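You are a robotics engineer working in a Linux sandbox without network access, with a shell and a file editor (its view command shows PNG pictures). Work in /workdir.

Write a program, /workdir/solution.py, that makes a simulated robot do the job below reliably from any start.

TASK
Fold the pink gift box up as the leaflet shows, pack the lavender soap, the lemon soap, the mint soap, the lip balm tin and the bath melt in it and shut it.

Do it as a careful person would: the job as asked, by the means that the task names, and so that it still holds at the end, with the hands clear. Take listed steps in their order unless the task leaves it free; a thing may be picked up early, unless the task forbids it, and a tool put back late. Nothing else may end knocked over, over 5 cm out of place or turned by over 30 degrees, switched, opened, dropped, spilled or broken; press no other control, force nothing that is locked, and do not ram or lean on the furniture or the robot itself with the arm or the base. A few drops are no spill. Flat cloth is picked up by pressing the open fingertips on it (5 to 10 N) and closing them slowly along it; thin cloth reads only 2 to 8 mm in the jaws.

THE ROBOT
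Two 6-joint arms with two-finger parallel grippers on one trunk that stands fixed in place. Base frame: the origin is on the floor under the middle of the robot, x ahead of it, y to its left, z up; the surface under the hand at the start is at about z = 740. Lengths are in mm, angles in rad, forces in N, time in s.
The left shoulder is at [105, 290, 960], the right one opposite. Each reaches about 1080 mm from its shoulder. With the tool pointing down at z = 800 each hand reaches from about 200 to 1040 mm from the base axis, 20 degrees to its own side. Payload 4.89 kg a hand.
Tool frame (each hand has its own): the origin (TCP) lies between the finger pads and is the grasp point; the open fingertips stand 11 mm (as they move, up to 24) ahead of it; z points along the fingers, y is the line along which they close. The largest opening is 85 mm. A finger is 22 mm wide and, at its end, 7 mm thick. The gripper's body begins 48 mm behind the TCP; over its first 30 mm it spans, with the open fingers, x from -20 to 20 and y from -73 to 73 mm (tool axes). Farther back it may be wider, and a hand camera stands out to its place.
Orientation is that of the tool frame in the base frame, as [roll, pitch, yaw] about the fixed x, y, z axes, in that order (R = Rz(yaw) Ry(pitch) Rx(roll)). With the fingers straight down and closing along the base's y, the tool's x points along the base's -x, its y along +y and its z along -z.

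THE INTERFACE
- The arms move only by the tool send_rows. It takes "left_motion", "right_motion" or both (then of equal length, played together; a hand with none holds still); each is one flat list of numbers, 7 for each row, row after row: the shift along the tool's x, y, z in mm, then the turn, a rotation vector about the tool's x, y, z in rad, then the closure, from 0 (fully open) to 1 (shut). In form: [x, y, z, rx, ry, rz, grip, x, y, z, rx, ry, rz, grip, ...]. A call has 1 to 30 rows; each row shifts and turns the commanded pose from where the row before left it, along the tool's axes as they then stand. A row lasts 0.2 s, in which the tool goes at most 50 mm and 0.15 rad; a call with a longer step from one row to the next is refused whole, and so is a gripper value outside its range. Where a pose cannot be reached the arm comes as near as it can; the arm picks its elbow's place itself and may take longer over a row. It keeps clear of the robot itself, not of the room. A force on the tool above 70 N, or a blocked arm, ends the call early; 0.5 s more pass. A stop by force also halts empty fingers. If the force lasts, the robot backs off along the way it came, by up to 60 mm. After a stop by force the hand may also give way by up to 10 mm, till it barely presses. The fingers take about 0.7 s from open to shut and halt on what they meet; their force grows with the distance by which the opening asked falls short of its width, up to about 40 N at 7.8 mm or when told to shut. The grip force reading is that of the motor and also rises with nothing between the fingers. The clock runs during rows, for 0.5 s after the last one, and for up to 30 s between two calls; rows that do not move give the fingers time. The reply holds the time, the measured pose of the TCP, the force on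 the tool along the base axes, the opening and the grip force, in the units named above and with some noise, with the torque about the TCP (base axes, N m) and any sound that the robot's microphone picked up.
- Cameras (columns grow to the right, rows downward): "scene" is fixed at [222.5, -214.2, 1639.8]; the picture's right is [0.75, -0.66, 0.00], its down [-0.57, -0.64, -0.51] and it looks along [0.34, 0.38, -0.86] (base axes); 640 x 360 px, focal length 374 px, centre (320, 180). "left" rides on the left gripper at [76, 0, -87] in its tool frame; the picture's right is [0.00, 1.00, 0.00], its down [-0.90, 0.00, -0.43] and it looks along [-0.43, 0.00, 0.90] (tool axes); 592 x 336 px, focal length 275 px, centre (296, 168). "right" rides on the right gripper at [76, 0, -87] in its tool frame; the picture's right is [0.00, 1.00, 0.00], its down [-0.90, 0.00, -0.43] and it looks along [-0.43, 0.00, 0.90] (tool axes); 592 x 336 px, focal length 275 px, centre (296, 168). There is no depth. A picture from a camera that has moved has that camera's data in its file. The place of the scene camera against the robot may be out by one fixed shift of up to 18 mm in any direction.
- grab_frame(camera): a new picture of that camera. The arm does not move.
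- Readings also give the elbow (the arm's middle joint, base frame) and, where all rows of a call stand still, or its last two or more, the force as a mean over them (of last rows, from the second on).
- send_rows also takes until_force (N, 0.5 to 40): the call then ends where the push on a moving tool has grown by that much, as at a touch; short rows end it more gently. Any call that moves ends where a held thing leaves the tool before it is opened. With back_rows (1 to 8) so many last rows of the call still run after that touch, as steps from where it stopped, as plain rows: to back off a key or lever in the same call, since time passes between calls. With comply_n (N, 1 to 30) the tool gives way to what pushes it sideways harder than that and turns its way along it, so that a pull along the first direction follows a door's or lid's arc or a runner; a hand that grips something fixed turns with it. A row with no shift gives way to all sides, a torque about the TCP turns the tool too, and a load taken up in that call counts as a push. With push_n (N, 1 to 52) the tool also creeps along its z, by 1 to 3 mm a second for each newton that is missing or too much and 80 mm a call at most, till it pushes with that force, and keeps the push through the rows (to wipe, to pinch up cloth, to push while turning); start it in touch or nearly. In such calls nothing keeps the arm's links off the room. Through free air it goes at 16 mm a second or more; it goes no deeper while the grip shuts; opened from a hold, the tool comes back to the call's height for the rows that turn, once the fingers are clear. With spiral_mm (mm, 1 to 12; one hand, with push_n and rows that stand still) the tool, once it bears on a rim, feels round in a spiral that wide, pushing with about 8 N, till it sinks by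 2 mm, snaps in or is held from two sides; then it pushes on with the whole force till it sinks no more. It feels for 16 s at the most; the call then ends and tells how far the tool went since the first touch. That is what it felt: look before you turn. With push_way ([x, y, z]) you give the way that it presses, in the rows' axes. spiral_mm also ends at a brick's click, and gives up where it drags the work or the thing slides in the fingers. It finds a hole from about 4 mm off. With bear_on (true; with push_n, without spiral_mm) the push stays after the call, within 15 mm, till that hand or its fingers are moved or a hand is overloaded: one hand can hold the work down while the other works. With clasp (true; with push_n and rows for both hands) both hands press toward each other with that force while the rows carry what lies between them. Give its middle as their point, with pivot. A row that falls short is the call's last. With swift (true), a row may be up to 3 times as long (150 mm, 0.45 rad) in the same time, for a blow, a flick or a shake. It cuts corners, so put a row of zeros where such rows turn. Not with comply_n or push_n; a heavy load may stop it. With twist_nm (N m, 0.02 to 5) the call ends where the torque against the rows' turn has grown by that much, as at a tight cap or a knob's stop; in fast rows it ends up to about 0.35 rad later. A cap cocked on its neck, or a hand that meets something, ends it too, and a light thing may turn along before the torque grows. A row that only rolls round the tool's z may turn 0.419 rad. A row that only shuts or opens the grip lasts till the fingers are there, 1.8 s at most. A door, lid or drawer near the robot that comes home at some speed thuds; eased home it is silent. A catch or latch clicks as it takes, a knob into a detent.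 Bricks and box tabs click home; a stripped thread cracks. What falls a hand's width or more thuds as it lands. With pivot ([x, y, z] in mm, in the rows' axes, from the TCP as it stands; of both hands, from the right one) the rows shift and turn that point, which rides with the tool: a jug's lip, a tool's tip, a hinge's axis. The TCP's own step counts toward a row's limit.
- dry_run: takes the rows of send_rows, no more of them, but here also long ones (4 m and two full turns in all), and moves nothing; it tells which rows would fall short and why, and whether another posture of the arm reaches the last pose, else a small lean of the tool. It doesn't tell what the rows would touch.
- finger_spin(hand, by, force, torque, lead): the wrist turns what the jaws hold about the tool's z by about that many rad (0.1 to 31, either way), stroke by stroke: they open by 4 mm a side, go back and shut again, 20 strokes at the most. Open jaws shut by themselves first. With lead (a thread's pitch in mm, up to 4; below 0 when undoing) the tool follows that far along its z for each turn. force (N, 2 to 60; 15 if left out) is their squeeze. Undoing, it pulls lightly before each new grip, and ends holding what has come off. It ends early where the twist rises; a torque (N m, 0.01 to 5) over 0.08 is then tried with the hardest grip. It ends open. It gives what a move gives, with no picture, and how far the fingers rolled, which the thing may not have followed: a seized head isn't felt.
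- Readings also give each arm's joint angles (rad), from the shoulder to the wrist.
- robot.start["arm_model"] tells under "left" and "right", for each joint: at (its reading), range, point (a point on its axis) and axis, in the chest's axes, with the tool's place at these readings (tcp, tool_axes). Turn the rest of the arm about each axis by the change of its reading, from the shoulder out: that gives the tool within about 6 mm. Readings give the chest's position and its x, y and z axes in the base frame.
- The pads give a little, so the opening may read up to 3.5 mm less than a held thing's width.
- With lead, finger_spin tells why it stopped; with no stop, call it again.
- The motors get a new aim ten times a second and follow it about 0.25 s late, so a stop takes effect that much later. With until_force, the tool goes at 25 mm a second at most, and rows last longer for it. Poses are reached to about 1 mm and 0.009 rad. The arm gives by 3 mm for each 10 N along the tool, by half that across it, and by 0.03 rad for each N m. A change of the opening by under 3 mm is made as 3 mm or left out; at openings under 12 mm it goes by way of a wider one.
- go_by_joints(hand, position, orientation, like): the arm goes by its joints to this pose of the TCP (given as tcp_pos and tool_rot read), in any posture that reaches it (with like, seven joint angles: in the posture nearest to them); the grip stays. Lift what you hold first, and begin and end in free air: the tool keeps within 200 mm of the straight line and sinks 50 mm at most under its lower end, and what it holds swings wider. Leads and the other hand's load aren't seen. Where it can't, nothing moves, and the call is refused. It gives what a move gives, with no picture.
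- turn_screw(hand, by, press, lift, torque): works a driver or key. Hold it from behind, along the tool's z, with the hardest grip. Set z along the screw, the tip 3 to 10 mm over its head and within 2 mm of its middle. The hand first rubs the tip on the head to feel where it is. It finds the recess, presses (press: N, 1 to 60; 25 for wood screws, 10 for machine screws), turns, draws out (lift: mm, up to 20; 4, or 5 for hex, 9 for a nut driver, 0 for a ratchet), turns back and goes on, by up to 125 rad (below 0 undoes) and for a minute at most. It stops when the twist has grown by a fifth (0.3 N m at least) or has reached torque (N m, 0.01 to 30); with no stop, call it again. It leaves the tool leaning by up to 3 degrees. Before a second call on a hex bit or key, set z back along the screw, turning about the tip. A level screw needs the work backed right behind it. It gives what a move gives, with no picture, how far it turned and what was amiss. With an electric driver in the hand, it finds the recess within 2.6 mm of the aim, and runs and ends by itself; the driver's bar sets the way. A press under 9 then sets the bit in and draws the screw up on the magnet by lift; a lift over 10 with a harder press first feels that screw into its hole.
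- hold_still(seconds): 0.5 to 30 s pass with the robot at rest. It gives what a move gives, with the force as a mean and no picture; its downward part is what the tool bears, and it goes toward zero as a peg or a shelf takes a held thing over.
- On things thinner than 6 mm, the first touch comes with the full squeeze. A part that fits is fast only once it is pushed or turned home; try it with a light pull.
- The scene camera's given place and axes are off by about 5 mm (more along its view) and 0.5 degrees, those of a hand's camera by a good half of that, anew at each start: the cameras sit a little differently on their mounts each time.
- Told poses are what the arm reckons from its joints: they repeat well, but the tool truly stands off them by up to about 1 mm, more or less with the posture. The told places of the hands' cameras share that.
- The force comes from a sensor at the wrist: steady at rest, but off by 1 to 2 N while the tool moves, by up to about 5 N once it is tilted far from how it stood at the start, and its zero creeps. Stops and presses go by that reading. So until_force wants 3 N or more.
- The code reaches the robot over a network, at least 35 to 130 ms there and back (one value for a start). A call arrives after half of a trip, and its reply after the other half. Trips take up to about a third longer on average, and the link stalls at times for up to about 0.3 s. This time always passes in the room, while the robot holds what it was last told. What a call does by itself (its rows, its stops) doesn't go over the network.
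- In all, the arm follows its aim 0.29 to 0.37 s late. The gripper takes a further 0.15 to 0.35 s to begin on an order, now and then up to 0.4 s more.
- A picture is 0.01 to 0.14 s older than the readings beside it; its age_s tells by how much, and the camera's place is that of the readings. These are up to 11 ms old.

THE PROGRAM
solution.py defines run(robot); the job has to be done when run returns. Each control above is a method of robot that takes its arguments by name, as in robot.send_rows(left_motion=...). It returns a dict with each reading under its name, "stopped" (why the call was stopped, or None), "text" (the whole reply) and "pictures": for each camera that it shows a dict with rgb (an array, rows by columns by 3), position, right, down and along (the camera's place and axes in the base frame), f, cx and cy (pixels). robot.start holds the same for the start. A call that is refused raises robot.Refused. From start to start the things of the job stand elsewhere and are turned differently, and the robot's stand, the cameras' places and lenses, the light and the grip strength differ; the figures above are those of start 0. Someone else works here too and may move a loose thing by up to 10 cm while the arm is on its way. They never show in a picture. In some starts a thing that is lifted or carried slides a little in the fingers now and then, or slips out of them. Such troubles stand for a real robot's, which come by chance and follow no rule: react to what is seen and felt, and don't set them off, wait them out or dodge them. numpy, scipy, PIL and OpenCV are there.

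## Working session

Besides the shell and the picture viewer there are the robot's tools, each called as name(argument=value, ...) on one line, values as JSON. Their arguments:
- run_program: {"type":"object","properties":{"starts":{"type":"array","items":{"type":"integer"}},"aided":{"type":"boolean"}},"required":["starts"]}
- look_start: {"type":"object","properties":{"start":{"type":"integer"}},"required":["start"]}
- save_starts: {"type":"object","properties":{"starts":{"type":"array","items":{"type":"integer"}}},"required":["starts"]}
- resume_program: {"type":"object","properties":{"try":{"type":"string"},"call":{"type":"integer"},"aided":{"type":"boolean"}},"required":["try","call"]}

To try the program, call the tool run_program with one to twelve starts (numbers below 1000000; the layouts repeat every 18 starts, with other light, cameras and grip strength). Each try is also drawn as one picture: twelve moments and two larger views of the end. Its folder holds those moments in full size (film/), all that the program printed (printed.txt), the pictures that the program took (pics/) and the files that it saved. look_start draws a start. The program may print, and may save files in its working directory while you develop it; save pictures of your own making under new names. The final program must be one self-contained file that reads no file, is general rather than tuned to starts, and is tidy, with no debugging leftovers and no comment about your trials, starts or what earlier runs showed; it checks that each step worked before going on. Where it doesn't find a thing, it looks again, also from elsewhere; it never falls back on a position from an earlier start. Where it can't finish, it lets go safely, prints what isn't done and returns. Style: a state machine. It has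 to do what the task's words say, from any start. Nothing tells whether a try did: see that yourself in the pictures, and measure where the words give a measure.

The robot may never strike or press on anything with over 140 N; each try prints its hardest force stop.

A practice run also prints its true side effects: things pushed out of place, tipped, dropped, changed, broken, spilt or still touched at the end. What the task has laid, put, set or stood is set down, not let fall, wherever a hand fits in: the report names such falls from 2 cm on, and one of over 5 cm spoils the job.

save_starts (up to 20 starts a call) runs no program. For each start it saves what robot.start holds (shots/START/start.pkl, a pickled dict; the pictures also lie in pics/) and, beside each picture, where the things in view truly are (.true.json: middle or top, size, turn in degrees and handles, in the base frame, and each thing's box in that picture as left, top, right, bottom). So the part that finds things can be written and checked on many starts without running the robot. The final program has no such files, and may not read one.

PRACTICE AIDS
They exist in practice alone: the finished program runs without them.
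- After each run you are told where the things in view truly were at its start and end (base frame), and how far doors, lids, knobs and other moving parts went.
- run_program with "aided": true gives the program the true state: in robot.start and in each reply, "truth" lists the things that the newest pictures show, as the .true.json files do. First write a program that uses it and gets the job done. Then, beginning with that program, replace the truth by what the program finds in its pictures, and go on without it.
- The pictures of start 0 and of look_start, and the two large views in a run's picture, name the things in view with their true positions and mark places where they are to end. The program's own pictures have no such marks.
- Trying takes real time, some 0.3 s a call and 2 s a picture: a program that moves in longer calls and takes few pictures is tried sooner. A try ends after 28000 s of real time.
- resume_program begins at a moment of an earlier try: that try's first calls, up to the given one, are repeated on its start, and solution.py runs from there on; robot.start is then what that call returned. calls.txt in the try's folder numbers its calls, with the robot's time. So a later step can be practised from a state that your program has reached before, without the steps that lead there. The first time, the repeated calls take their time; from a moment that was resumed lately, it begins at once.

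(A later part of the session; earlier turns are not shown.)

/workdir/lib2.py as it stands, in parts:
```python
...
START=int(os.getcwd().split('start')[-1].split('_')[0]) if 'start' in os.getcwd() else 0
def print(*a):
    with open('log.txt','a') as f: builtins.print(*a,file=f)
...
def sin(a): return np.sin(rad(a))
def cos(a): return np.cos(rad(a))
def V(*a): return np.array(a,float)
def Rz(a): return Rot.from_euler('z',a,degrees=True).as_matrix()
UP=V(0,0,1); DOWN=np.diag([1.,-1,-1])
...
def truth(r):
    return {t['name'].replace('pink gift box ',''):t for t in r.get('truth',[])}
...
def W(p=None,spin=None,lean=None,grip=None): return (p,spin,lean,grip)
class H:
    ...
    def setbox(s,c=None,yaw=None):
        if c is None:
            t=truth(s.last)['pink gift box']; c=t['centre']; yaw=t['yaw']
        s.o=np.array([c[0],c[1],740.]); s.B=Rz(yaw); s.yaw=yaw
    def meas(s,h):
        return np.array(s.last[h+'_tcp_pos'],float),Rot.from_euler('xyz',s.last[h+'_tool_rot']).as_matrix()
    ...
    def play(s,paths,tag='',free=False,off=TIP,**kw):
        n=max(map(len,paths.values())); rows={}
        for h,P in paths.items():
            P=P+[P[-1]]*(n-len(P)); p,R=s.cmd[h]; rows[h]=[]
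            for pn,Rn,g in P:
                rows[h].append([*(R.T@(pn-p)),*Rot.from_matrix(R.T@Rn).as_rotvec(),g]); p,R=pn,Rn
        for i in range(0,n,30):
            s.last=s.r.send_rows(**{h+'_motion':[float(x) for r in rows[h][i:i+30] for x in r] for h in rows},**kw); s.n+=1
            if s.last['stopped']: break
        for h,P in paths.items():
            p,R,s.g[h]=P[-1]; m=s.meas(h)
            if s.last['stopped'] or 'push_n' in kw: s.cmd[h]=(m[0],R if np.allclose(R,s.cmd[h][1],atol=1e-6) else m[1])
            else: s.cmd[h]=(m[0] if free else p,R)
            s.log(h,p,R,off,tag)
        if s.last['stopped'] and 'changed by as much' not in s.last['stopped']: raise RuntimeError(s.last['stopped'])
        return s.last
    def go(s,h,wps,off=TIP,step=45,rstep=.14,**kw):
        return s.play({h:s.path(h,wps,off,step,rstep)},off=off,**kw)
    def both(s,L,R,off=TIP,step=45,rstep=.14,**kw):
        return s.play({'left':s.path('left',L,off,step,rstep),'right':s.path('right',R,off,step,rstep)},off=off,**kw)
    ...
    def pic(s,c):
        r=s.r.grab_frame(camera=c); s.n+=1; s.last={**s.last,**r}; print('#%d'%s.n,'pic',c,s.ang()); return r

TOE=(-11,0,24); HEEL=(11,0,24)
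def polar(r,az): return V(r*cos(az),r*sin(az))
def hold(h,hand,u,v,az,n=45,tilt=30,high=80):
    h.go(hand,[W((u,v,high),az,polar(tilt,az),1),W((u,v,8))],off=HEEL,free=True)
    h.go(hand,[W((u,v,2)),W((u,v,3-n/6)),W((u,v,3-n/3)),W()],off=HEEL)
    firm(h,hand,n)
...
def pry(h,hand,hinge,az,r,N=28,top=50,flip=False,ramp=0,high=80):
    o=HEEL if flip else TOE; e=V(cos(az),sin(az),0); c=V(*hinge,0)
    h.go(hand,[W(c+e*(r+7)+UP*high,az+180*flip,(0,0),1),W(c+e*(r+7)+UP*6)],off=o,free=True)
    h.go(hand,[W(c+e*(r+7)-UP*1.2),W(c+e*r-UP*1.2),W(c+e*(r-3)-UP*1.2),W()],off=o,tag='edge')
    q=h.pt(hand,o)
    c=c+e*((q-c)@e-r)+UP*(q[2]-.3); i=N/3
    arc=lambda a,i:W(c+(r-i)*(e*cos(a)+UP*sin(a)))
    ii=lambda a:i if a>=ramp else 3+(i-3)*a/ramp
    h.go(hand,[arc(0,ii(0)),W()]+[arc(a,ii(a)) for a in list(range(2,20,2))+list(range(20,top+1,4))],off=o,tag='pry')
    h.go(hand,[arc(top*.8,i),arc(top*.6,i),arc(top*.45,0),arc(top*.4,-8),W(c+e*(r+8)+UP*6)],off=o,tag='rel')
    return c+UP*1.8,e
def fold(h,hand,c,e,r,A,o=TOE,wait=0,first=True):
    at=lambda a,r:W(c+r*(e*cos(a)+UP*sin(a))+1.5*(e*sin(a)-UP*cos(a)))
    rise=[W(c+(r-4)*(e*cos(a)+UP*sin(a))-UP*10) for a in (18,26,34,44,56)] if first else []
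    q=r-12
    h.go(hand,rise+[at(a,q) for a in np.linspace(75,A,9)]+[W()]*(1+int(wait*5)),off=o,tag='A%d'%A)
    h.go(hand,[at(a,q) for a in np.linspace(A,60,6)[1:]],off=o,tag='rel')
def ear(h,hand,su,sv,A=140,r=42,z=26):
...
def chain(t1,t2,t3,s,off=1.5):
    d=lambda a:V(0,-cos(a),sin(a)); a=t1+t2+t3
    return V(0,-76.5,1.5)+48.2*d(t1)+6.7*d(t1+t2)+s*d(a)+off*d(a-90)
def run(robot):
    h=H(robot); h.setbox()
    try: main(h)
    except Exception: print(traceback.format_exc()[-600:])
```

run_program(starts=[2,20,38], aided=true)

```text
start 2: the program ran to its end; ended at 140 s after 56 calls; force stops 0; side effects: gift box is still touched; gift box front is still touched; gift box inner is still touched; picture: runs/019_start2/film.png
truly, at the start (base frame, mm): pink gift box middle [477.0, 178.0, 741.0], turned -69.0 degrees; pink gift box inside top [479.0, 178.0, 743.0], turned -69.0 degrees; lemon soap middle [484.0, -163.0, 753.0], turned 95.0 degrees; lip balm tin middle [418.0, -168.0, 753.0], turned 95.0 degrees; pink gift box lid middle [660.0, 249.0, 741.0], turned to 0.0 degrees (shut 90.0, open 0.0); pink gift box back wall middle [571.0, 214.0, 741.0], turned to -0.0 degrees (shut 90.0, open 0.0); pink gift box right lid wing middle [701.0, 152.0, 741.0], turned to 0.0 degrees (shut 90.0, open 0.0); pink gift box left lid wing middle [624.0, 348.0, 741.0], turned to 0.0 degrees (shut 90.0, open 0.0); pink gift box lid flap middle [745.0, 282.0, 741.0], turned to 0.0 degrees (shut 90.0, open 0.0); pink gift box right back ear middle [613.0, 107.0, 741.0], turned to 0.0 degrees (shut 90.0, open 0.0); pink gift box left back ear middle [528.0, 322.0, 741.0], turned to 0.0 degrees (shut 90.0, open 0.0); yellow towel middle [624.0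, -524.0, 765.0], its own corners [[664.0, -465.0, 747.0], [724.0, -597.0, 757.0], [620.0, -567.0, 813.0], [540.0, -465.0, 747.0]], 30% lying open; small towel tub middle [650.0, -525.0, 762.0], turned -90.0 degrees; gift box leaflet middle [914.0, 160.0, 873.0], turned -93.0 degrees; pink gift box right side middle [519.0, 70.0, 741.0], turned to 0.0 degrees (shut 90.0, open 0.0); pink gift box left side middle [435.0, 285.0, 741.0], turned to 0.0 degrees (shut 90.0, open 0.0)
truly, at the end (base frame, mm): pink gift box middle [483.0, 176.0, 741.0], turned -69.0 degrees; lavender soap middle [491.0, -245.0, 753.0], turned 95.0 degrees; pink gift box inside top [485.0, 177.0, 743.0], turned -69.0 degrees; lemon soap middle [484.0, -163.0, 753.0], turned 95.0 degrees; mint soap middle [427.0, -251.0, 753.0], turned 95.0 degrees; lip balm tin middle [418.0, -168.0, 753.0], turned 95.0 degrees; bath melt middle [360.0, -217.0, 753.0], turned 95.0 degrees; pink gift box wall top middle [415.0, 150.0, 792.0], turned to 52.2 degrees (shut 90.0, open 0.0); pink gift box inner wall middle [420.0, 152.0, 770.0], turned to 120.0 degrees (shut 90.0, open 0.0); pink gift box front wall middle [412.0, 149.0, 766.0], turned to 90.3 degrees (shut 90.0, open 0.0); pink gift box back wall middle [577.0, 213.0, 742.0], turned to 0.0 degrees (shut 90.0, open 0.0); pink gift box right back ear middle [585.0, 143.0, 766.0], turned to 69.2 degrees (shut 90.0, open 0.0); pink gift box left back ear middle [536.0, 269.0, 767.0], turned to 70.2 degrees (shut 90.0, open 0.0); pink gift box right side middle [517.0, 90.0, 766.0], turned to 87.6 degrees (shut 90.0, open 0.0); pink gift box left side middle [450.0, 263.0, 766.0], turned to 87.6 degrees (shut 90.0, open 0.0); pink gift box lid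 middle [666.0, 247.0, 742.0], turned to -0.0 degrees (shut 90.0, open 0.0)
truly, parts that move: pink gift box lid turns from 90 (shut) to 0 (open) degrees: 0 at the start, -0.1 to 0 on the way, -0 at the end; pink gift box back wall turns from 90 (shut) to 0 (open) degrees: -0 at the start, -0 to 0.1 on the way, 0 at the end; pink gift box right lid wing turns from 90 (shut) to 0 (open) degrees: 0 at the start, 0 to 0 on the way, 0 at the end; pink gift box left lid wing turns from 90 (shut) to 0 (open) degrees: 0 at the start, 0 to 0 on the way, 0 at the end; pink gift box lid flap turns from 90 (shut) to 0 (open) degrees: 0 at the start, 0 to 0 on the way, 0 at the end; pink gift box right back ear turns from 90 (shut) to 0 (open) degrees: 0 at the start, -75.9 to 135.3 on the way, 69.2 at the end; pink gift box left back ear turns from 90 (shut) to 0 (open) degrees: 0 at the start, -75.2 to 137.7 on the way, 70.2 at the end; pink gift box right side turns from 90 (shut) to 0 (open) degrees: 0 at the start, 0 to 160 on the way, 87.6 at the end

start 20: the program ran to its end; ended at 11 s after 6 calls; force stops 1, the hardest at 70 N; side effects: gift box is still touched; picture: runs/019_start20/film.png
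truly, at the start (base frame, mm): pink gift box middle [477.0, 178.0, 741.0], turned -69.0 degrees; lavender soap middle [491.0, -245.0, 753.0], turned 95.0 degrees; pink gift box inside top [479.0, 178.0, 743.0], turned -69.0 degrees; lemon soap middle [484.0, -163.0, 753.0], turned 95.0 degrees; mint soap middle [427.0, -251.0, 753.0], turned 95.0 degrees; lip balm tin middle [418.0, -168.0, 753.0], turned 95.0 degrees; bath melt middle [360.0, -217.0, 753.0], turned 95.0 degrees; pink gift box right side middle [519.0, 70.0, 741.0], turned to 0.0 degrees (shut 90.0, open 0.0); pink gift box right back ear middle [613.0, 107.0, 741.0], turned to 0.0 degrees (shut 90.0, open 0.0); pink gift box back wall middle [571.0, 214.0, 741.0], turned to -0.0 degrees (shut 90.0, open 0.0); pink gift box right front ear middle [424.0, 33.0, 741.0], turned to -0.0 degrees (shut 90.0, open 0.0); pink gift box right lid wing middle [701.0, 152.0, 741.0], turned to 0.0 degrees (shut 90.0, open 0.0); pink gift box front wall middle [383.0, 141.0, 741.0], turned to -0.0 degrees (shut 90.0, open 0.0); pink gift box lid middle [660.0, 249.0, 741.0], turned to 0.0 degrees (shut 90.0, open 0.0); pink gift box wall top middle [358.0, 131.0, 741.0], turned to -0.0 degrees (shut 90.0, open 0.0); pink gift box left side middle [435.0, 285.0, 741.0], turned to 0.0 degrees (shut 90.0, open 0.0)
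truly, at the end (base frame, mm): pink gift box middle [478.0, 178.0, 741.0], turned -69.0 degrees; lavender soap middle [491.0, -245.0, 753.0], turned 95.0 degrees; pink gift box inside top [479.0, 178.0, 743.0], turned -69.0 degrees; lemon soap middle [484.0, -163.0, 753.0], turned 95.0 degrees; mint soap middle [427.0, -251.0, 753.0], turned 95.0 degrees; lip balm tin middle [418.0, -168.0, 753.0], turned 95.0 degrees; bath melt middle [360.0, -217.0, 753.0], turned 95.0 degrees; pink gift box left side middle [436.0, 285.0, 742.0], turned to 0.0 degrees (shut 90.0, open 0.0); pink gift box right side middle [520.0, 70.0, 742.0], turned to 0.0 degrees (shut 90.0, open 0.0); pink gift box front wall middle [384.0, 141.0, 742.0], turned to 0.0 degrees (shut 90.0, open 0.0); pink gift box back wall middle [572.0, 214.0, 742.0], turned to 0.0 degrees (shut 90.0, open 0.0); pink gift box left back ear middle [529.0, 322.0, 742.0], turned to 0.0 degrees (shut 90.0, open 0.0); pink gift box left front ear middle [340.0, 248.0, 742.0], turned to 0.0 degrees (shut 90.0, open 0.0); pink gift box wall top middle [358.0, 131.0, 742.0], turned to 0.0 degrees (shut 90.0, open 0.0); pink gift box right back ear middle [613.0, 107.0, 742.0], turned to 0.0 degrees (shut 90.0, open 0.0); pink gift box right front ear middle [425.0, 33.0, 742.0], turned to 0.0 degrees (shut 90.0, open 0.0)
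truly, parts that move: pink gift box right side turns from 90 (shut) to 0 (open) degrees: 0 at the start, 0 to 0 on the way, 0 at the end; pink gift box right back ear turns from 90 (shut) to 0 (open) degrees: 0 at the start, 0 to 0 on the way, 0 at the end; pink gift box back wall turns from 90 (shut) to 0 (open) degrees: -0 at the start, -0 to -0 on the way, 0 at the end; pink gift box right front ear turns from 90 (shut) to 0 (open) degrees: -0 at the start, -0 to -0 on the way, 0 at the end; pink gift box right lid wing turns from 90 (shut) to 0 (open) degrees: 0 at the start, 0 to 0 on the way, 0 at the end; pink gift box front wall turns from 90 (shut) to 0 (open) degrees: -0 at the start, -0 to -0 on the way, 0 at the end; pink gift box lid turns from 90 (shut) to 0 (open) degrees: 0 at the start, 0 to 0 on the way, 0 at the end; pink gift box wall top turns from 90 (shut) to 0 (open) degrees: -0 at the start, -0 to -0 on the way, 0 at the end

start 38: the program ran to its end; ended at 158 s after 63 calls; force stops 0; side effects: gift box is still touched; picture: runs/019_start38/film.png
truly, at the start (base frame, mm): pink gift box middle [477.0, 178.0, 741.0], turned -69.0 degrees; lavender soap middle [491.0, -245.0, 753.0], turned 95.0 degrees; pink gift box inside top [479.0, 179.0, 743.0], turned -69.0 degrees; lemon soap middle [484.0, -163.0, 753.0], turned 95.0 degrees; mint soap middle [427.0, -251.0, 753.0], turned 95.0 degrees; lip balm tin middle [418.0, -168.0, 753.0], turned 95.0 degrees; bath melt middle [360.0, -216.0, 753.0], turned 95.0 degrees; yellow towel middle [624.0, -524.0, 765.0], its own corners [[664.0, -464.0, 747.0], [724.0, -597.0, 757.0], [621.0, -566.0, 813.0], [540.0, -464.0, 747.0]], 30% lying open; small towel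 tub middle [650.0, -525.0, 762.0], turned -90.0 degrees; pink gift box right back ear middle [613.0, 107.0, 741.0], turned to 0.0 degrees (shut 90.0, open 0.0); pink gift box back wall middle [571.0, 215.0, 741.0], turned to -0.0 degrees (shut 90.0, open 0.0); pink gift box right side middle [519.0, 70.0, 741.0], turned to 0.0 degrees (shut 90.0, open 0.0); pink gift box right lid wing middle [701.0, 153.0, 741.0], turned to 0.0 degrees (shut 90.0, open 0.0); pink gift box lid middle [660.0, 249.0, 741.0], turned to 0.0 degrees (shut 90.0, open 0.0); pink gift box right front ear middle [424.0, 33.0, 741.0], turned to -0.0 degrees (shut 90.0, open 0.0); white treat tray middle [424.0, -211.0, 747.0], turned 95.0 degrees
truly, at the end (base frame, mm): pink gift box middle [483.0, 178.0, 741.0], turned -70.0 degrees; lavender soap middle [491.0, -245.0, 753.0], turned 95.0 degrees; pink gift box inside top [485.0, 179.0, 743.0], turned -70.0 degrees; lemon soap middle [484.0, -163.0, 753.0], turned 95.0 degrees; mint soap middle [427.0, -251.0, 753.0], turned 95.0 degrees; pink gift box back wall middle [578.0, 213.0, 741.0], turned to 0.0 degrees (shut 90.0, open 0.0); pink gift box left back ear middle [536.0, 269.0, 767.0], turned to 74.1 degrees (shut 90.0, open 0.0); pink gift box right back ear middle [584.0, 143.0, 766.0], turned to 69.5 degrees (shut 90.0, open 0.0); pink gift box left side middle [451.0, 265.0, 766.0], turned to 87.1 degrees (shut 90.0, open 0.0); pink gift box right side middle [515.0, 91.0, 766.0], turned to 87.7 degrees (shut 90.0, open 0.0); pink gift box inner wall middle [361.0, 133.0, 766.0], turned to 88.2 degrees (shut 90.0, open 0.0); pink gift box right front ear middle [428.0, 89.0, 767.0], turned to 71.2 degrees (shut 90.0, open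 0.0); pink gift box left front ear middle [383.0, 211.0, 767.0], turned to 69.5 degrees (shut 90.0, open 0.0); pink gift box front wall middle [389.0, 144.0, 742.0], turned to -0.0 degrees (shut 90.0, open 0.0); pink gift box wall top middle [363.0, 134.0, 742.0], turned to 3.8 degrees (shut 90.0, open 0.0); pink gift box lid middle [668.0, 246.0, 741.0], turned to -0.0 degrees (shut 90.0, open 0.0)
truly, parts that move: pink gift box right back ear turns from 90 (shut) to 0 (open) degrees: 0 at the start, -69.9 to 135.2 on the way, 69.5 at the end; pink gift box back wall turns from 90 (shut) to 0 (open) degrees: -0 at the start, -0 to 0.1 on the way, 0 at the end; pink gift box right side turns from 90 (shut) to 0 (open) degrees: 0 at the start, 0 to 158.1 on the way, 87.7 at the end; pink gift box right lid wing turns from 90 (shut) to 0 (open) degrees: 0 at the start, 0 to 0 on the way, 0 at the end; pink gift box lid turns from 90 (shut) to 0 (open) degrees: 0 at the start, 0 to 0 on the way, -0 at the end; pink gift box right front ear turns from 90 (shut) to 0 (open) degrees: -0 at the start, -69.9 to 139.4 on the way, 71.2 at the end; pink gift box left side turns from 90 (shut) to 0 (open) degrees: 0 at the start, 0 to 157.5 on the way, 87.1 at the end; pink gift box left back ear turns from 90 (shut) to 0 (open) degrees: 0 at the start, -68.1 to 138.9 on the way, 74.1 at the end
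```

```bash
cd /workdir; for f in runs/019*/log.txt; do echo $f; grep -v -E ' (edge|hold|up) [lr] ' $f; done
```

```text
runs/019_start2/log.txt
#7 16s pry l (-123.5 0.1 32.0) F(-23.0 -0.5 14.3) O(8 -5 40) ls=42  B479,175,741/-69/0
#8 18s rel l (-146.9 0.2 5.3) F(-0.3 0.0 0.3) O(7 -5 41) ls=18
#10 27s A170 l (-55.5 0.4 14.1) F(-4.4 -0.7 14.4) O(7 -4 40) ls=160 lbe=-75 lfe=-75
#11 29s rel l (-110.7 -0.2 32.2) F(-0.4 -0.3 0.1) O(7 -5 41) ls=92 lbe=-41 lfe=-41
#12 32s rest l (-24.7 0.8 79.0) F(-0.9 -0.5 0.4) O(0 0 1)  B479,174,742/-69/0
#12 32s rest r (159.9 0.9 79.2) F(0.4 0.3 0.6) O(-1 -0 0) 
#18 43s pry r (124.3 0.2 33.4) F(22.1 -4.0 14.4) O(-7 -1 42) rs=44  B479,176,741/-69/0
#19 45s rel r (146.7 -0.2 5.1) F(0.1 0.4 0.4) O(-6 -3 46) rs=19
#21 54s A170 r (56.2 -0.2 14.4) F(7.1 -5.2 14.1) O(-6 -2 45) rs=160 rfe=-76 rbe=-76  B479,176,741/-68/0
#22 56s rel r (109.7 -0.4 31.1) F(0.1 0.5 0.6) O(-6 -2 46) rs=92 rfe=-41 rbe=-41
#23 57s rest r (115.7 -0.5 70.6) F(0.1 0.4 -0.2) O(-6 -2 46) 
#24 61s ear r (50.4 -51.9 25.7) F(-0.0 -0.9 0.7) O(-6 -2 46) rfe=136 rs=88  B479,176,741/-69/0
#25 63s rel r (74.3 -115.5 69.8) F(0.3 0.2 0.1) O(-6 -2 46) rfe=72 rs=85
#26 67s ear r (50.6 52.8 26.1) F(-0.3 1.0 0.6) O(-5 -1 46) rbe=135 rs=90
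#27 69s rel r (73.6 116.0 70.4) F(0.0 0.1 -0.2) O(-6 -2 47) rbe=69 rs=87
#28 71s swap l (-139.7 -79.8 80.3) F(0.6 -0.0 -0.4) O(0 0 1)  B478,176,742/-69/0
#28 71s swap r (24.4 0.7 80.2) F(0.0 0.0 0.6) O(1 -0 -0) 
#32 79s ear l (-51.6 51.9 25.8) F(0.6 1.0 0.2) O(2 -6 41) lbe=138 ls=90  B479,176,741/-69/0
#33 81s rel l (-75.4 114.9 69.8) F(-0.6 0.1 -0.3) O(2 -6 40) lbe=70 ls=86
#34 85s ear l (-51.4 -52.4 26.4) F(0.8 -0.6 0.1) O(2 -6 40) lfe=136 ls=89
#35 88s rel l (-74.4 -114.3 69.7) F(-0.5 0.5 0.1) O(2 -6 41) lfe=69 ls=86
#36 93s swap l (-60.5 0.7 89.6) F(0.5 0.9 0.8) O(0 0 1)  B479,175,742/-69/0
#36 93s swap r (100.5 -189.4 90.6) F(0.2 0.5 0.6) O(1 1 1) 
#42 107s pry r (0.1 -145.0 37.5) F(0.3 -4.6 2.7) O(-0 3 41) iw=57 wt=12  B482,176,741/-69/0
#43 109s rel r (0.2 -185.6 5.7) F(0.4 0.6 0.7) O(-0 3 41) iw=26 wt=1
#44 111s toe r (-0.2 -152.3 19.5) F(0.7 -0.9 0.0) O(-0 3 41) iw=36 wt=5 fw=5
#46 116s roll r (0.0 -46.1 67.1) F(-0.6 -3.2 4.0) O(-0 3 41) iw=50 wt=13 fw=93 lfe=105 rfe=108
#47 117s roll r (0.2 -40.2 61.5) F(3.7 -2.3 21.7) O(-0 4 41) iw=47 wt=31 fw=96 lfe=118 rfe=126 ls=76
#48 119s rel r (0.6 -160.3 110.1) F(0.7 0.5 0.2) O(-0 3 41) iw=27 fw=49 rfe=78 wt=12 lfe=76
#51 130s roll2 r (0.5 -38.3 54.9) F(1.0 0.3 5.9) O(-1 -9 34) w61.6/1 wt=28 iw=61 fw=91 rfe=95 lfe=95 ls=80  B483,177,741/-69/0
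#52 132s down r (0.5 -37.5 45.3) F(0.8 4.1 13.0) O(-2 -9 34) w44.9/5 wt=24 iw=90 fw=88 rfe=89 lfe=89 rs=81 ls=81  B484,177,741/-69/0
#53 pic right 
#54 135s w31 r (0.3 -59.0 37.1) F(2.7 5.1 12.8) O(-2 -9 34) w32.9/4 wt=26 iw=104 rs=83 ls=83
#55 137s w21 r (-0.1 -62.7 32.0) F(0.8 6.2 19.3) O(-2 -9 34) w22.3/5 wt=35 iw=110 rs=85 ls=85
#56 140s w13 r (0.0 -67.1 21.5) F(-0.1 3.5 1.1) O(1 -0 4) w12.4/2 wt=52 iw=120 fw=90 rs=88 ls=88  B483,176,741/-69/0 stopped in row 5 (right hand): the held thing left the tool; the commanded pose is now the measured one
^^^^^^^^^^^^^^^^^^^^^^^^^^^^^^^^^^^^^^^^^^^^^^^
  File "solution.py", line 71, in go
    return s.play({h:s.path(h,wps,off,step,rstep)},off=off,**kw)
           ~~~~~~^^^^^^^^^^^^^^^^^^^^^^^^^^^^^^^^^^^^^^^^^^^^^^^
  File "solution.py", line 68, in play
    if s.last['stopped'] and 'changed by as much' not in s.last['stopped']: raise RuntimeError(s.last['stopped'])
                                                                            ^^^^^^^^^^^^^^^^^^^^^^^^^^^^^^^^^^^^^
RuntimeError: stopped in row 5 (right hand): the held thing left the tool; the commanded pose is now the measured one

runs/019_start20/log.txt
solution.py", line 71, in go
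    return s.play({h:s.path(h,wps,off,step,rstep)},off=off,**kw)
           ~~~~~~^^^^^^^^^^^^^^^^^^^^^^^^^^^^^^^^^^^^^^^^^^^^^^^
  File "solution.py", line 68, in play
    if s.last['stopped'] and 'changed by as much' not in s.last['stopped']: raise RuntimeError(s.last['stopped'])
                                                                            ^^^^^^^^^^^^^^^^^^^^^^^^^^^^^^^^^^^^^
RuntimeError: stopped in row 3 (left hand): the force on the tool passed its limit at 70 N (the readings are from after the stop); the commanded pose is now the measured one

runs/019_start38/log.txt
#7 16s pry l (-124.1 0.5 31.9) F(-24.4 -0.9 15.0) O(8 -5 41) ls=43  B479,176,741/-69/0
#8 18s rel l (-147.1 0.2 4.6) F(-0.3 -0.8 -0.2) O(8 -5 42) ls=18
#10 30s A163 l (-56.8 0.3 15.2) F(-3.0 0.4 8.0) O(7 -4 40) ls=158 lbe=-68 lfe=-68
#11 32s rel l (-110.2 -0.3 30.8) F(-0.0 -0.1 -0.5) O(7 -4 41) ls=93 lbe=-38 lfe=-38
#12 34s rest l (-24.7 0.5 79.7) F(-0.3 -0.3 -1.1) O(-1 -0 0)  B478,175,742/-69/0
#12 34s rest r (159.8 -0.5 81.0) F(-0.6 -0.2 0.1) O(-0 -0 -1) 
#18 46s pry r (124.5 0.4 33.4) F(22.5 -4.0 14.6) O(-6 -3 44) rs=44  B478,177,741/-68/0
#19 48s rel r (147.4 0.2 4.7) F(-0.2 -0.2 0.3) O(-6 -4 45) rs=19
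#21 61s A163 r (58.0 1.1 15.3) F(4.8 -2.3 8.3) O(-5 -3 45) rs=158 rfe=-70 rbe=-70  B479,177,741/-68/0
#22 62s rel r (110.2 0.7 30.7) F(-0.0 0.2 0.3) O(-5 -3 45) rs=94 rfe=-39 rbe=-39
#23 64s rest r (116.3 0.9 70.1) F(-0.3 -0.3 -0.8) O(-5 -3 46) 
#24 67s ear r (50.7 -51.5 25.2) F(-0.0 -0.5 0.8) O(-9 -1 44) rfe=139 rs=89  B479,179,741/-69/0
#25 69s rel r (74.2 -114.4 69.0) F(0.6 0.1 -0.5) O(-10 -1 44) rfe=71 rs=87
#26 74s ear r (50.7 53.6 24.8) F(0.3 0.6 1.0) O(-9 -1 45) rbe=135 rs=90
#27 75s rel r (73.8 116.4 68.4) F(0.4 -0.1 -0.3) O(-9 -1 44) rbe=70 rs=88
#28 77s swap l (-140.1 -78.8 79.6) F(-0.1 -0.6 0.0) O(1 2 -1)  B478,179,742/-69/0
#28 77s swap r (25.0 1.5 78.2) F(0.8 2.5 -1.0) O(-0 -1 0) 
#32 87s ear l (-51.4 51.8 26.1) F(0.2 0.2 0.4) O(3 -5 41) lbe=139 ls=88  B479,178,741/-70/0
#33 88s rel l (-74.3 115.2 69.8) F(0.3 -0.3 -0.4) O(3 -4 40) lbe=74 ls=86
#34 93s ear l (-51.2 -52.9 25.8) F(-0.0 -0.9 0.0) O(5 -4 40) lfe=136 ls=90
#35 95s rel l (-74.2 -115.0 69.8) F(-0.2 -0.3 -0.1) O(5 -3 41) lfe=70 ls=87
#36 100s swap l (-59.6 -0.3 90.2) F(-2.4 -1.0 -0.1) O(-1 1 0)  B479,177,742/-70/0
#36 100s swap r (99.0 -189.5 91.1) F(-0.6 0.8 0.1) O(-2 -1 -0) 
#42 114s pry r (-0.4 -145.8 42.2) F(2.0 -10.6 15.9) O(-4 0 42) iw=64 wt=6  B481,178,741/-70/0
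#43 116s rel r (-0.4 -185.6 5.0) F(0.5 0.7 0.6) O(-3 -0 43) iw=30 wt=1
#44 122s A170 r (-0.8 -93.0 10.8) F(0.6 -3.4 4.5) O(-4 0 43) iw=155 wt=15 lfe=82 rfe=82
#45 124s rel r (-0.3 -148.9 31.5) F(0.2 0.2 0.2) O(-3 -0 43) iw=88 wt=4 lfe=70
#46 127s toe r (-1.2 -129.5 10.9) F(-0.6 -10.8 17.9) O(-3 0 42) 
#47 128s up30 r (-0.1 -112.7 19.1) F(-1.0 -1.8 0.8) O(-3 -0 43) iw=130 wt=7 lfe=71 rfe=71  B482,178,741/-70/0
#48 130s up60 r (0.4 -98.1 34.3) F(-0.2 -0.7 0.1) O(-3 -0 44) iw=128 fw=2
#49 131s up93 r (-0.3 -77.3 39.9) F(-1.2 -0.9 1.3) O(-3 -0 43) iw=135 wt=8 lfe=75 rfe=75
#50 133s rel r (0.0 -151.0 89.0) F(-0.7 0.9 0.1) O(-4 -0 43) iw=88 wt=4 rfe=71 lfe=70
#53 142s roll2 r (0.9 -41.6 50.9) F(-0.2 0.3 0.3) O(-4 -8 29) w60.3/0  B482,178,741/-70/0
#54 145s down r (0.5 -41.0 38.5) F(-0.6 0.2 0.1) O(-4 -7 29) w42.5/0 
#55 pic right  B483,178,741/-70/0
#56 147s w31 r (0.7 -62.6 30.7) F(0.0 0.3 0.2) O(-4 -7 28) w31.1/0 
#57 149s w21 r (0.6 -67.8 22.3) F(-0.3 0.4 0.2) O(-4 -7 29) w21.1/0 
#58 150s w13 r (0.7 -72.3 18.5) F(-0.0 0.9 0.6) O(-4 -6 28) w13.3/0 
#59 152s w7 r (0.6 -73.5 18.2) F(0.3 0.6 0.1) O(-4 -6 28) w6.3/0 
#60 155s wait r (0.6 -73.5 17.2) F(0.0 0.9 -0.2) O(-3 -6 28) w6.3/0 
#61 157s open r (0.5 -73.9 17.5) F(-0.0 1.1 -0.2) O(-3 -6 28) w25.5/0 
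#63 pic right 
```

```bash
cd /workdir && python3 - <<'E'
s=open('lib2.py').read()
s=s.replace("W(c+e*(r+7)+UP*6)],off=o,free=True)","W(c+e*(r+6)+UP*3)],off=o,free=True)")
s=s.replace("h.go(hand,[W(c+e*(r+7)-UP*1.2),W(c+e*r-UP*1.2),W(c+e*(r-3)-UP*1.2),W()],off=o,tag='edge')","h.go(hand,[W(c+e*(r+5)-UP*.8),W(c+e*(r-3)-UP*.8),W()],off=o,step=2,tag='edge')")
s=s.replace("W((u,v,8))],off=HEEL,free=True)","W((u,v,6))],off=HEEL,free=True)").replace("[W((u,v,2)),W((u,v,3-n/6)),W((u,v,3-n/3)),W()]","[W((u,v,4)),W((u,v,2)),W((u,v,0)),W((u,v,3-n/5)),W((u,v,3-n/3)),W()]")
s=s.replace("if s.last['stopped'] and 'changed by as much' not in s.last['stopped']: raise","if s.last['stopped'] and 'changed by as much' not in s.last['stopped'] and 'held thing' not in s.last['stopped']: raise")
s=s.replace("            if s.last['stopped']: break","            s.heard+=[l for l in s.last['text'].split('\\n') if 'click' in l]\n            if s.last['stopped']: break").replace("s.T={}","s.T={}; s.heard=[]")
s=s.replace("""    def meas(s,h):""","""    def setlid(s):
        t=truth(s.last)['lid']; a=t['axis']; yaw=deg(np.arctan2(a[1],a[0]))
        s.setbox(np.array(t['centre'])-Rz(yaw)@V(0,195.9,0),yaw)
    def now(s,k): return truth(s.last).get(k,{}).get('now',np.nan)
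    def meas(s,h):""")
s=s.replace("print(traceback.format_exc()[-600:])","print(traceback.format_exc().split('\\n')[-2][:150])")
open('lib2.py','w').write(s)
E
cat > st.py <<'E'
def walls(h,A=170,wait=4):
    hold(h,'right',25,0,0)
    c,e=pry(h,'left',(-91.5,0),180,48.2)
    fold(h,'left',c,e,48.2,A,wait=wait)
    h.both([W(c+e*25+UP*80),W((-25,0,80),180,polar(30,180))],[W((14,0,80)),W((160,0,80),0,(0,0))],off=TOE,free=True); h.setbox()
    hold(h,'left',-25,0,180)
    c,e=pry(h,'right',(91.5,0),0,48.2)
    fold(h,'right',c,e,48.2,A,wait=wait)
    h.go('right',[W(c+e*25+UP*70)],off=TOE); h.setbox()
    ear(h,'right',1,-1); ear(h,'right',1,1)
    h.both([W((-25,0,80)),W((-140,80,80),180,(0,0))],[W((60,60,80)),W((25,0,80),0,polar(30,0))],free=True)
    h.setbox(); hold(h,'right',25,0,0)
    ear(h,'left',-1,1); ear(h,'left',-1,-1)
    h.both([W((-80,-100,90)),W((-60,0,90),110,polar(30,110))],[W((25,0,90)),W((100,-190,90),270,(0,0))],free=True); h.setbox()
def raise_front(h,top=68,iw=40):
    hold(h,'left',0,20,110)
    c,e=pry(h,'right',(0,-128),270,49,N=25,top=top,ramp=16)
    h.go('right',[W((0,-180,6),None,(0,-25)),W((0,-165,8)),W((0,-152,18))],off=TOE,step=8,tag='toe')
    h.go('right',[W(chain(t,10,iw,20)) for t in range(20,91,10)]+[W()],off=TOE,tag='up')
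    h.go('right',[W(chain(70,10,iw,20)),W(chain(45,5,iw-15,20)),W((0,-150,85))],off=TOE,tag='rel')
def clicked(h):
    n=len(h.heard); h.heard=[]; return n
def tuck(h,s=34):
    o=lambda w:(0,-w/2,19+(60-w)/12); w=60
    h.setbox()
    h.both([W((0,20,8)),W((0,50,8)),W((0,50,4)),W((0,50,2)),W((0,50,0)),W((0,50,-7))],[W((0,-150,85),360,(0,-10),1-w/85)],off=HEEL)
    h.go('right',[W(chain(45,5,25,s,12))],off=o(w),free=True)
    h.go('right',[W(chain(65,10,30,s)),W(chain(88,15,40,s)),W()],off=o(w),step=8,tag='roll1')
    h.go('right',[W(chain(88,20,55,s)),W(chain(88,25,70,s)),W()],off=o(w),step=5,tag='roll2')
    w=44
    h.go('right',[W((0,-39,50),None,None,1-w/85),W(),W(),W((0,-40,36)),W()],off=o(w),step=5,tag='down')
    for w,z in ((33,26),(22,18),(13,20)):
        h.go('right',[W((0,-78.5+max(w,10)/2,z),None,(0,0),1-w/85),W(),W()],off=(0,0,23),step=4,tag='w%d'%w)
    for w in (8,0):
        h.go('right',[W((0,-73.3,26),None,None,1-13/85),W(),W(),W(None,None,None,1-w/85)]+[W()]*5,tag='w%d'%w)
        if not h.heard: h.go('right',[W((0,-73.3,6)),W()],step=3,tag='slide')
        if clicked(h): break
    h.go('right',[W(None,None,None,.75),W(),W(),W()],tag='open')
    h.go('right',[W((0,-73,90))],tag='up')
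    h.pic('right')
def about(p,a,c=(76.5,1.5)):
    dv,dz=p[1]-c[0],p[2]-c[1]; return V(p[0],c[0]+dv*cos(a)+dz*sin(a),c[1]-dv*sin(a)+dz*cos(a))
def back(h):
    h.setbox()
    h.both([W((0,50,90)),W((-130,0,100),200,(0,0)),W((-91.5,-10,90),270,(0,-10),1-30/85)],[W((130,-70,100),None,None,1),W((140,100,100),360,(30,0))],free=True)
    hold(h,'right',40,190,0,tilt=35)
    p=V(-91.5,-10,26)
    h.go('left',[W(p)],free=True)
    h.go('left',[W(None,None,None,1)]+[W()]*4,tag='pinch')
    for R in (range(10,51,10),range(60,91,10)):
        h.go('left',[W(about(p,a),None,(0,-10+a*8/9)) for a in R]+[W()],tag='tray')
    h.go('left',[W()]*20,tag='wait')
    h.go('left',[W(about(p,a),None,(0,-10+a*8/9)) for a in (80,70,60,52)]+[W(None,None,None,1-30/85),W(),W(),W()],tag='open')
    h.go('left',[W(about(p+UP*45,52)),W((-150,190,100),180,(0,0),1)],tag='out',free=True)
def lidparts(h,wing=3,flap=9):
    h.setlid()
    c,e=pry(h,'left',(-87,205),180,39,N=32); fold(h,'left',c,e,39,180,wait=wing)
    h.go('left',[W(c+e*25+UP*70),W((-60,310,70),270)],off=TOE,free=True); h.setlid()
    c,e=pry(h,'left',(0,267.4),90,39.6,N=32,flip=True); fold(h,'left',c,e,39.6,182,wait=flap,o=HEEL)
    h.go('left',[W(c+e*25+UP*70),W((-100,290,80),200),W((-100,200,90),180,(-30,0))],off=HEEL,free=True); h.setlid()
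    hold(h,'left',-25,195,180)
    h.go('right',[W((40,190,70)),W((140,205,80),0,(0,0))],free=True); h.setlid()
    c,e=pry(h,'right',(87,205),0,39,N=32); fold(h,'right',c,e,39,180,wait=wing)
    h.go('right',[W(c+e*25+UP*70),W((220,100,120))],off=TOE,tag='rest')
    p=V(-25,195,3)
    h.go('left',[W(p)]+[W(about(p,a)) for a in range(4,61,4)],off=HEEL,tag='down')
    h.go('left',[W((-25,110,220)),W((-150,110,240),180,(0,0))],tag='out')
    h.pic('scene'); h.pic('left')
E
cat > e5.py <<'E'
def main(h):
    h.both([W((-150,0,120),180,(0,0),1)],[W((50,0,120),0,(30,0),1)],tag='up')
    walls(h,*{2:(170,3),20:(176,4),38:(170,3)}[START])
    raise_front(h,*{2:(68,40),20:(68,40),38:(92,55)}[START])
    tuck(h)
    if h.now('front wall')<80: return
    back(h); lidparts(h)
E
cat lib2.py st.py e5.py > solution.py
```

```text
(no output)
```

run_program(starts=[2,20,38], aided=true)

```text
start 2: the program ran to its end; ended at 150 s after 59 calls; force stops 0; side effects: gift box is still touched; gift box inner is still touched; picture: runs/020_start2/film.png
truly, at the start (base frame, mm): pink gift box middle [477.0, 178.0, 741.0], turned -69.0 degrees; pink gift box inside top [479.0, 178.0, 743.0], turned -69.0 degrees; lemon soap middle [484.0, -163.0, 753.0], turned 95.0 degrees; lip balm tin middle [418.0, -168.0, 753.0], turned 95.0 degrees; pink gift box lid middle [660.0, 249.0, 741.0], turned to 0.0 degrees (shut 90.0, open 0.0); pink gift box back wall middle [571.0, 214.0, 741.0], turned to -0.0 degrees (shut 90.0, open 0.0); pink gift box right lid wing middle [701.0, 152.0, 741.0], turned to 0.0 degrees (shut 90.0, open 0.0); pink gift box left lid wing middle [624.0, 348.0, 741.0], turned to 0.0 degrees (shut 90.0, open 0.0); pink gift box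 lid flap middle [745.0, 282.0, 741.0], turned to 0.0 degrees (shut 90.0, open 0.0); pink gift box right back ear middle [613.0, 107.0, 741.0], turned to 0.0 degrees (shut 90.0, open 0.0); pink gift box left back ear middle [528.0, 322.0, 741.0], turned to 0.0 degrees (shut 90.0, open 0.0); yellow towel middle [624.0, -524.0, 765.0], its own corners [[664.0, -465.0, 747.0], [724.0, -597.0, 757.0], [620.0, -567.0, 813.0], [540.0, -465.0, 747.0]], 30% lying open; small towel tub middle [650.0, -525.0, 762.0], turned -90.0 degrees; gift box leaflet middle [914.0, 160.0, 873.0], turned -93.0 degrees; pink gift box right side middle [519.0, 70.0, 741.0], turned to 0.0 degrees (shut 90.0, open 0.0); pink gift box left side middle [435.0, 285.0, 741.0], turned to 0.0 degrees (shut 90.0, open 0.0)
truly, at the end (base frame, mm): pink gift box middle [483.0, 177.0, 741.0], turned -69.0 degrees; lavender soap middle [491.0, -245.0, 753.0], turned 95.0 degrees; pink gift box inside top [484.0, 177.0, 743.0], turned -69.0 degrees; lemon soap middle [484.0, -163.0, 753.0], turned 95.0 degrees; mint soap middle [427.0, -251.0, 753.0], turned 95.0 degrees; lip balm tin middle [418.0, -168.0, 753.0], turned 95.0 degrees; bath melt middle [360.0, -217.0, 753.0], turned 95.0 degrees; pink gift box inner wall middle [403.0, 145.0, 818.0], turned to 22.1 degrees (shut 90.0, open 0.0); pink gift box back wall middle [577.0, 213.0, 742.0], turned to 0.0 degrees (shut 90.0, open 0.0); pink gift box left back ear middle [533.0, 275.0, 771.0], turned to 68.8 degrees (shut 90.0, open 0.0); pink gift box right back ear middle [585.0, 138.0, 772.0], turned to 72.2 degrees (shut 90.0, open 0.0); pink gift box front wall middle [406.0, 147.0, 765.0], turned to 75.9 degrees (shut 90.0, open 0.0);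 pink gift box right front ear middle [438.0, 84.0, 773.0], turned to 84.9 degrees (shut 90.0, open 0.0); pink gift box left front ear middle [387.0, 214.0, 772.0], turned to 85.1 degrees (shut 90.0, open 0.0); pink gift box left side middle [447.0, 268.0, 765.0], turned to 74.8 degrees (shut 90.0, open 0.0); pink gift box right side middle [519.0, 85.0, 765.0], turned to 74.2 degrees (shut 90.0, open 0.0)
truly, parts that move: pink gift box lid turns from 90 (shut) to 0 (open) degrees: 0 at the start, 0 to 0 on the way, -0 at the end; pink gift box back wall turns from 90 (shut) to 0 (open) degrees: -0 at the start, -0 to -0 on the way, 0 at the end; pink gift box right lid wing turns from 90 (shut) to 0 (open) degrees: 0 at the start, 0 to 0 on the way, 0 at the end; pink gift box left lid wing turns from 90 (shut) to 0 (open) degrees: 0 at the start, 0 to 0 on the way, 0 at the end; pink gift box lid flap turns from 90 (shut) to 0 (open) degrees: 0 at the start, 0 to 0 on the way, 0 at the end; pink gift box right back ear turns from 90 (shut) to 0 (open) degrees: 0 at the start, -74.7 to 135.4 on the way, 72.2 at the end; pink gift box left back ear turns from 90 (shut) to 0 (open) degrees: 0 at the start, -75.1 to 135.2 on the way, 68.8 at the end; pink gift box right side turns from 90 (shut) to 0 (open) degrees: 0 at the start, 0 to 159.8 on the way, 74.2 at the end

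start 20: the program ran to its end; ended at 148 s after 61 calls; force stops 0; side effects: gift box is still touched; gift box inner is still touched; picture: runs/020_start20/film.png
truly, at the start (base frame, mm): pink gift box middle [477.0, 178.0, 741.0], turned -69.0 degrees; lavender soap middle [491.0, -245.0, 753.0], turned 95.0 degrees; pink gift box inside top [479.0, 178.0, 743.0], turned -69.0 degrees; lemon soap middle [484.0, -163.0, 753.0], turned 95.0 degrees; mint soap middle [427.0, -251.0, 753.0], turned 95.0 degrees; lip balm tin middle [418.0, -168.0, 753.0], turned 95.0 degrees; bath melt middle [360.0, -217.0, 753.0], turned 95.0 degrees; pink gift box right side middle [519.0, 70.0, 741.0], turned to 0.0 degrees (shut 90.0, open 0.0); pink gift box right back ear middle [613.0, 107.0, 741.0], turned to 0.0 degrees (shut 90.0, open 0.0); pink gift box back wall middle [571.0, 214.0, 741.0], turned to -0.0 degrees (shut 90.0, open 0.0); pink gift box right front ear middle [424.0, 33.0, 741.0], turned to -0.0 degrees (shut 90.0, open 0.0); pink gift box right lid wing middle [701.0, 152.0, 741.0], turned to 0.0 degrees (shut 90.0, open 0.0); pink gift box front wall middle [383.0, 141.0, 741.0], turned to -0.0 degrees (shut 90.0, open 0.0); pink gift box lid middle [660.0, 249.0, 741.0], turned to 0.0 degrees (shut 90.0, open 0.0); pink gift box wall top middle [358.0, 131.0, 741.0], turned to -0.0 degrees (shut 90.0, open 0.0); pink gift box left side middle [435.0, 285.0, 741.0], turned to 0.0 degrees (shut 90.0, open 0.0)
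truly, at the end (base frame, mm): pink gift box middle [482.0, 176.0, 741.0], turned -69.0 degrees; lavender soap middle [491.0, -245.0, 753.0], turned 95.0 degrees; pink gift box inside top [483.0, 176.0, 743.0], turned -69.0 degrees; lemon soap middle [484.0, -163.0, 753.0], turned 95.0 degrees; pink gift box inner wall middle [402.0, 145.0, 819.0], turned to 17.4 degrees (shut 90.0, open 0.0); pink gift box back wall middle [576.0, 212.0, 742.0], turned to 0.0 degrees (shut 90.0, open 0.0); pink gift box left back ear middle [532.0, 272.0, 771.0], turned to 72.8 degrees (shut 90.0, open 0.0); pink gift box right back ear middle [585.0, 138.0, 771.0], turned to 68.9 degrees (shut 90.0, open 0.0); pink gift box front wall middle [406.0, 147.0, 765.0], turned to 77.9 degrees (shut 90.0, open 0.0); pink gift box right front ear middle [436.0, 85.0, 772.0], turned to 86.1 degrees (shut 90.0, open 0.0); pink gift box left front ear middle [387.0, 213.0, 772.0], turned to 86.2 degrees (shut 90.0, open 0.0); pink gift box left side middle [447.0, 266.0, 765.0], turned to 76.8 degrees (shut 90.0, open 0.0); pink gift box right side middle [517.0, 85.0, 765.0], turned to 76.7 degrees (shut 90.0, open 0.0); pink gift box lid middle [665.0, 246.0, 742.0], turned to -0.0 degrees (shut 90.0, open 0.0); pink gift box left lid wing middle [630.0, 346.0, 742.0], turned to 0.0 degrees (shut 90.0, open 0.0); pink gift box right lid wing middle [706.0, 149.0, 742.0], turned to 0.0 degrees (shut 90.0, open 0.0)
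truly, parts that move: pink gift box right side turns from 90 (shut) to 0 (open) degrees: 0 at the start, 0 to 160.8 on the way, 76.7 at the end; pink gift box right back ear turns from 90 (shut) to 0 (open) degrees: 0 at the start, -78.4 to 135.1 on the way, 68.9 at the end; pink gift box back wall turns from 90 (shut) to 0 (open) degrees: -0 at the start, -0 to -0 on the way, 0 at the end; pink gift box right front ear turns from 90 (shut) to 0 (open) degrees: -0 at the start, -78.5 to 136.9 on the way, 86.1 at the end; pink gift box right lid wing turns from 90 (shut) to 0 (open) degrees: 0 at the start, 0 to 0 on the way, 0 at the end; pink gift box front wall turns from 90 (shut) to 0 (open) degrees: -0 at the start, -0 to 92.3 on the way, 77.9 at the end; pink gift box lid turns from 90 (shut) to 0 (open) degrees: 0 at the start, 0 to 0 on the way, -0 at the end; pink gift box wall top turns from 90 (shut) to 0 (open) degrees: -0 at the start, -5 to 13.2 on the way, 1.2 at the end

start 38: the program ran to its end; ended at 146 s after 59 calls; force stops 0; side effects: gift box is still touched; gift box inner is still touched; picture: runs/020_start38/film.png
truly, at the start (base frame, mm): pink gift box middle [477.0, 178.0, 741.0], turned -69.0 degrees; lavender soap middle [491.0, -245.0, 753.0], turned 95.0 degrees; pink gift box inside top [479.0, 179.0, 743.0], turned -69.0 degrees; lemon soap middle [484.0, -163.0, 753.0], turned 95.0 degrees; mint soap middle [427.0, -251.0, 753.0], turned 95.0 degrees; lip balm tin middle [418.0, -168.0, 753.0], turned 95.0 degrees; bath melt middle [360.0, -216.0, 753.0], turned 95.0 degrees; yellow towel middle [624.0, -524.0, 765.0], its own corners [[664.0, -464.0, 747.0], [724.0, -597.0, 757.0], [621.0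, -566.0, 813.0], [540.0, -464.0, 747.0]], 30% lying open; small towel tub middle [650.0, -525.0, 762.0], turned -90.0 degrees; pink gift box right back ear middle [613.0, 107.0, 741.0], turned to 0.0 degrees (shut 90.0, open 0.0); pink gift box back wall middle [571.0, 215.0, 741.0], turned to -0.0 degrees (shut 90.0, open 0.0); pink gift box right side middle [519.0, 70.0, 741.0], turned to 0.0 degrees (shut 90.0, open 0.0); pink gift box right lid wing middle [701.0, 153.0, 741.0], turned to 0.0 degrees (shut 90.0, open 0.0); pink gift box lid middle [660.0, 249.0, 741.0], turned to 0.0 degrees (shut 90.0, open 0.0); pink gift box right front ear middle [424.0, 33.0, 741.0], turned to -0.0 degrees (shut 90.0, open 0.0); white treat tray middle [424.0, -211.0, 747.0], turned 95.0 degrees
truly, at the end (base frame, mm): pink gift box middle [490.0, 178.0, 741.0], turned -69.0 degrees; lavender soap middle [491.0, -245.0, 753.0], turned 95.0 degrees; pink gift box inside top [491.0, 179.0, 743.0], turned -69.0 degrees; lemon soap middle [484.0, -163.0, 753.0], turned 95.0 degrees; pink gift box inner wall middle [404.0, 145.0, 817.0], turned to 26.5 degrees (shut 90.0, open 0.0); pink gift box back wall middle [584.0, 214.0, 741.0], turned to 0.0 degrees (shut 90.0, open 0.0); pink gift box wall top middle [402.0, 145.0, 790.0], turned to 0.7 degrees (shut 90.0, open 0.0); pink gift box left back ear middle [541.0, 276.0, 771.0], turned to 70.9 degrees (shut 90.0, open 0.0); pink gift box right back ear middle [594.0, 139.0, 771.0], turned to 68.4 degrees (shut 90.0, open 0.0); pink gift box front wall middle [411.0, 148.0, 764.0], turned to 70.2 degrees (shut 90.0, open 0.0); pink gift box left side middle [455.0, 270.0, 765.0], turned to 74.8 degrees (shut 90.0, open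 0.0); pink gift box left front ear middle [393.0, 216.0, 772.0], turned to 83.1 degrees (shut 90.0, open 0.0); pink gift box right front ear middle [443.0, 85.0, 773.0], turned to 82.9 degrees (shut 90.0, open 0.0); pink gift box right side middle [525.0, 86.0, 765.0], turned to 74.1 degrees (shut 90.0, open 0.0); pink gift box lid middle [673.0, 248.0, 742.0], turned to -0.0 degrees (shut 90.0, open 0.0); pink gift box left lid wing middle [639.0, 347.0, 742.0], turned to 0.0 degrees (shut 90.0, open 0.0)
truly, parts that move: pink gift box right back ear turns from 90 (shut) to 0 (open) degrees: 0 at the start, -74.1 to 134.6 on the way, 68.4 at the end; pink gift box back wall turns from 90 (shut) to 0 (open) degrees: -0 at the start, -0 to 0.1 on the way, 0 at the end; pink gift box right side turns from 90 (shut) to 0 (open) degrees: 0 at the start, 0 to 159.6 on the way, 74.1 at the end; pink gift box right lid wing turns from 90 (shut) to 0 (open) degrees: 0 at the start, 0 to 0 on the way, 0 at the end; pink gift box lid turns from 90 (shut) to 0 (open) degrees: 0 at the start, 0 to 0 on the way, -0 at the end; pink gift box right front ear turns from 90 (shut) to 0 (open) degrees: -0 at the start, -74.1 to 134.7 on the way, 82.9 at the end; pink gift box left side turns from 90 (shut) to 0 (open) degrees: 0 at the start, 0 to 159.9 on the way, 74.8 at the end; pink gift box left back ear turns from 90 (shut) to 0 (open) degrees: 0 at the start, -75.3 to 133.7 on the way, 70.9 at the end
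```

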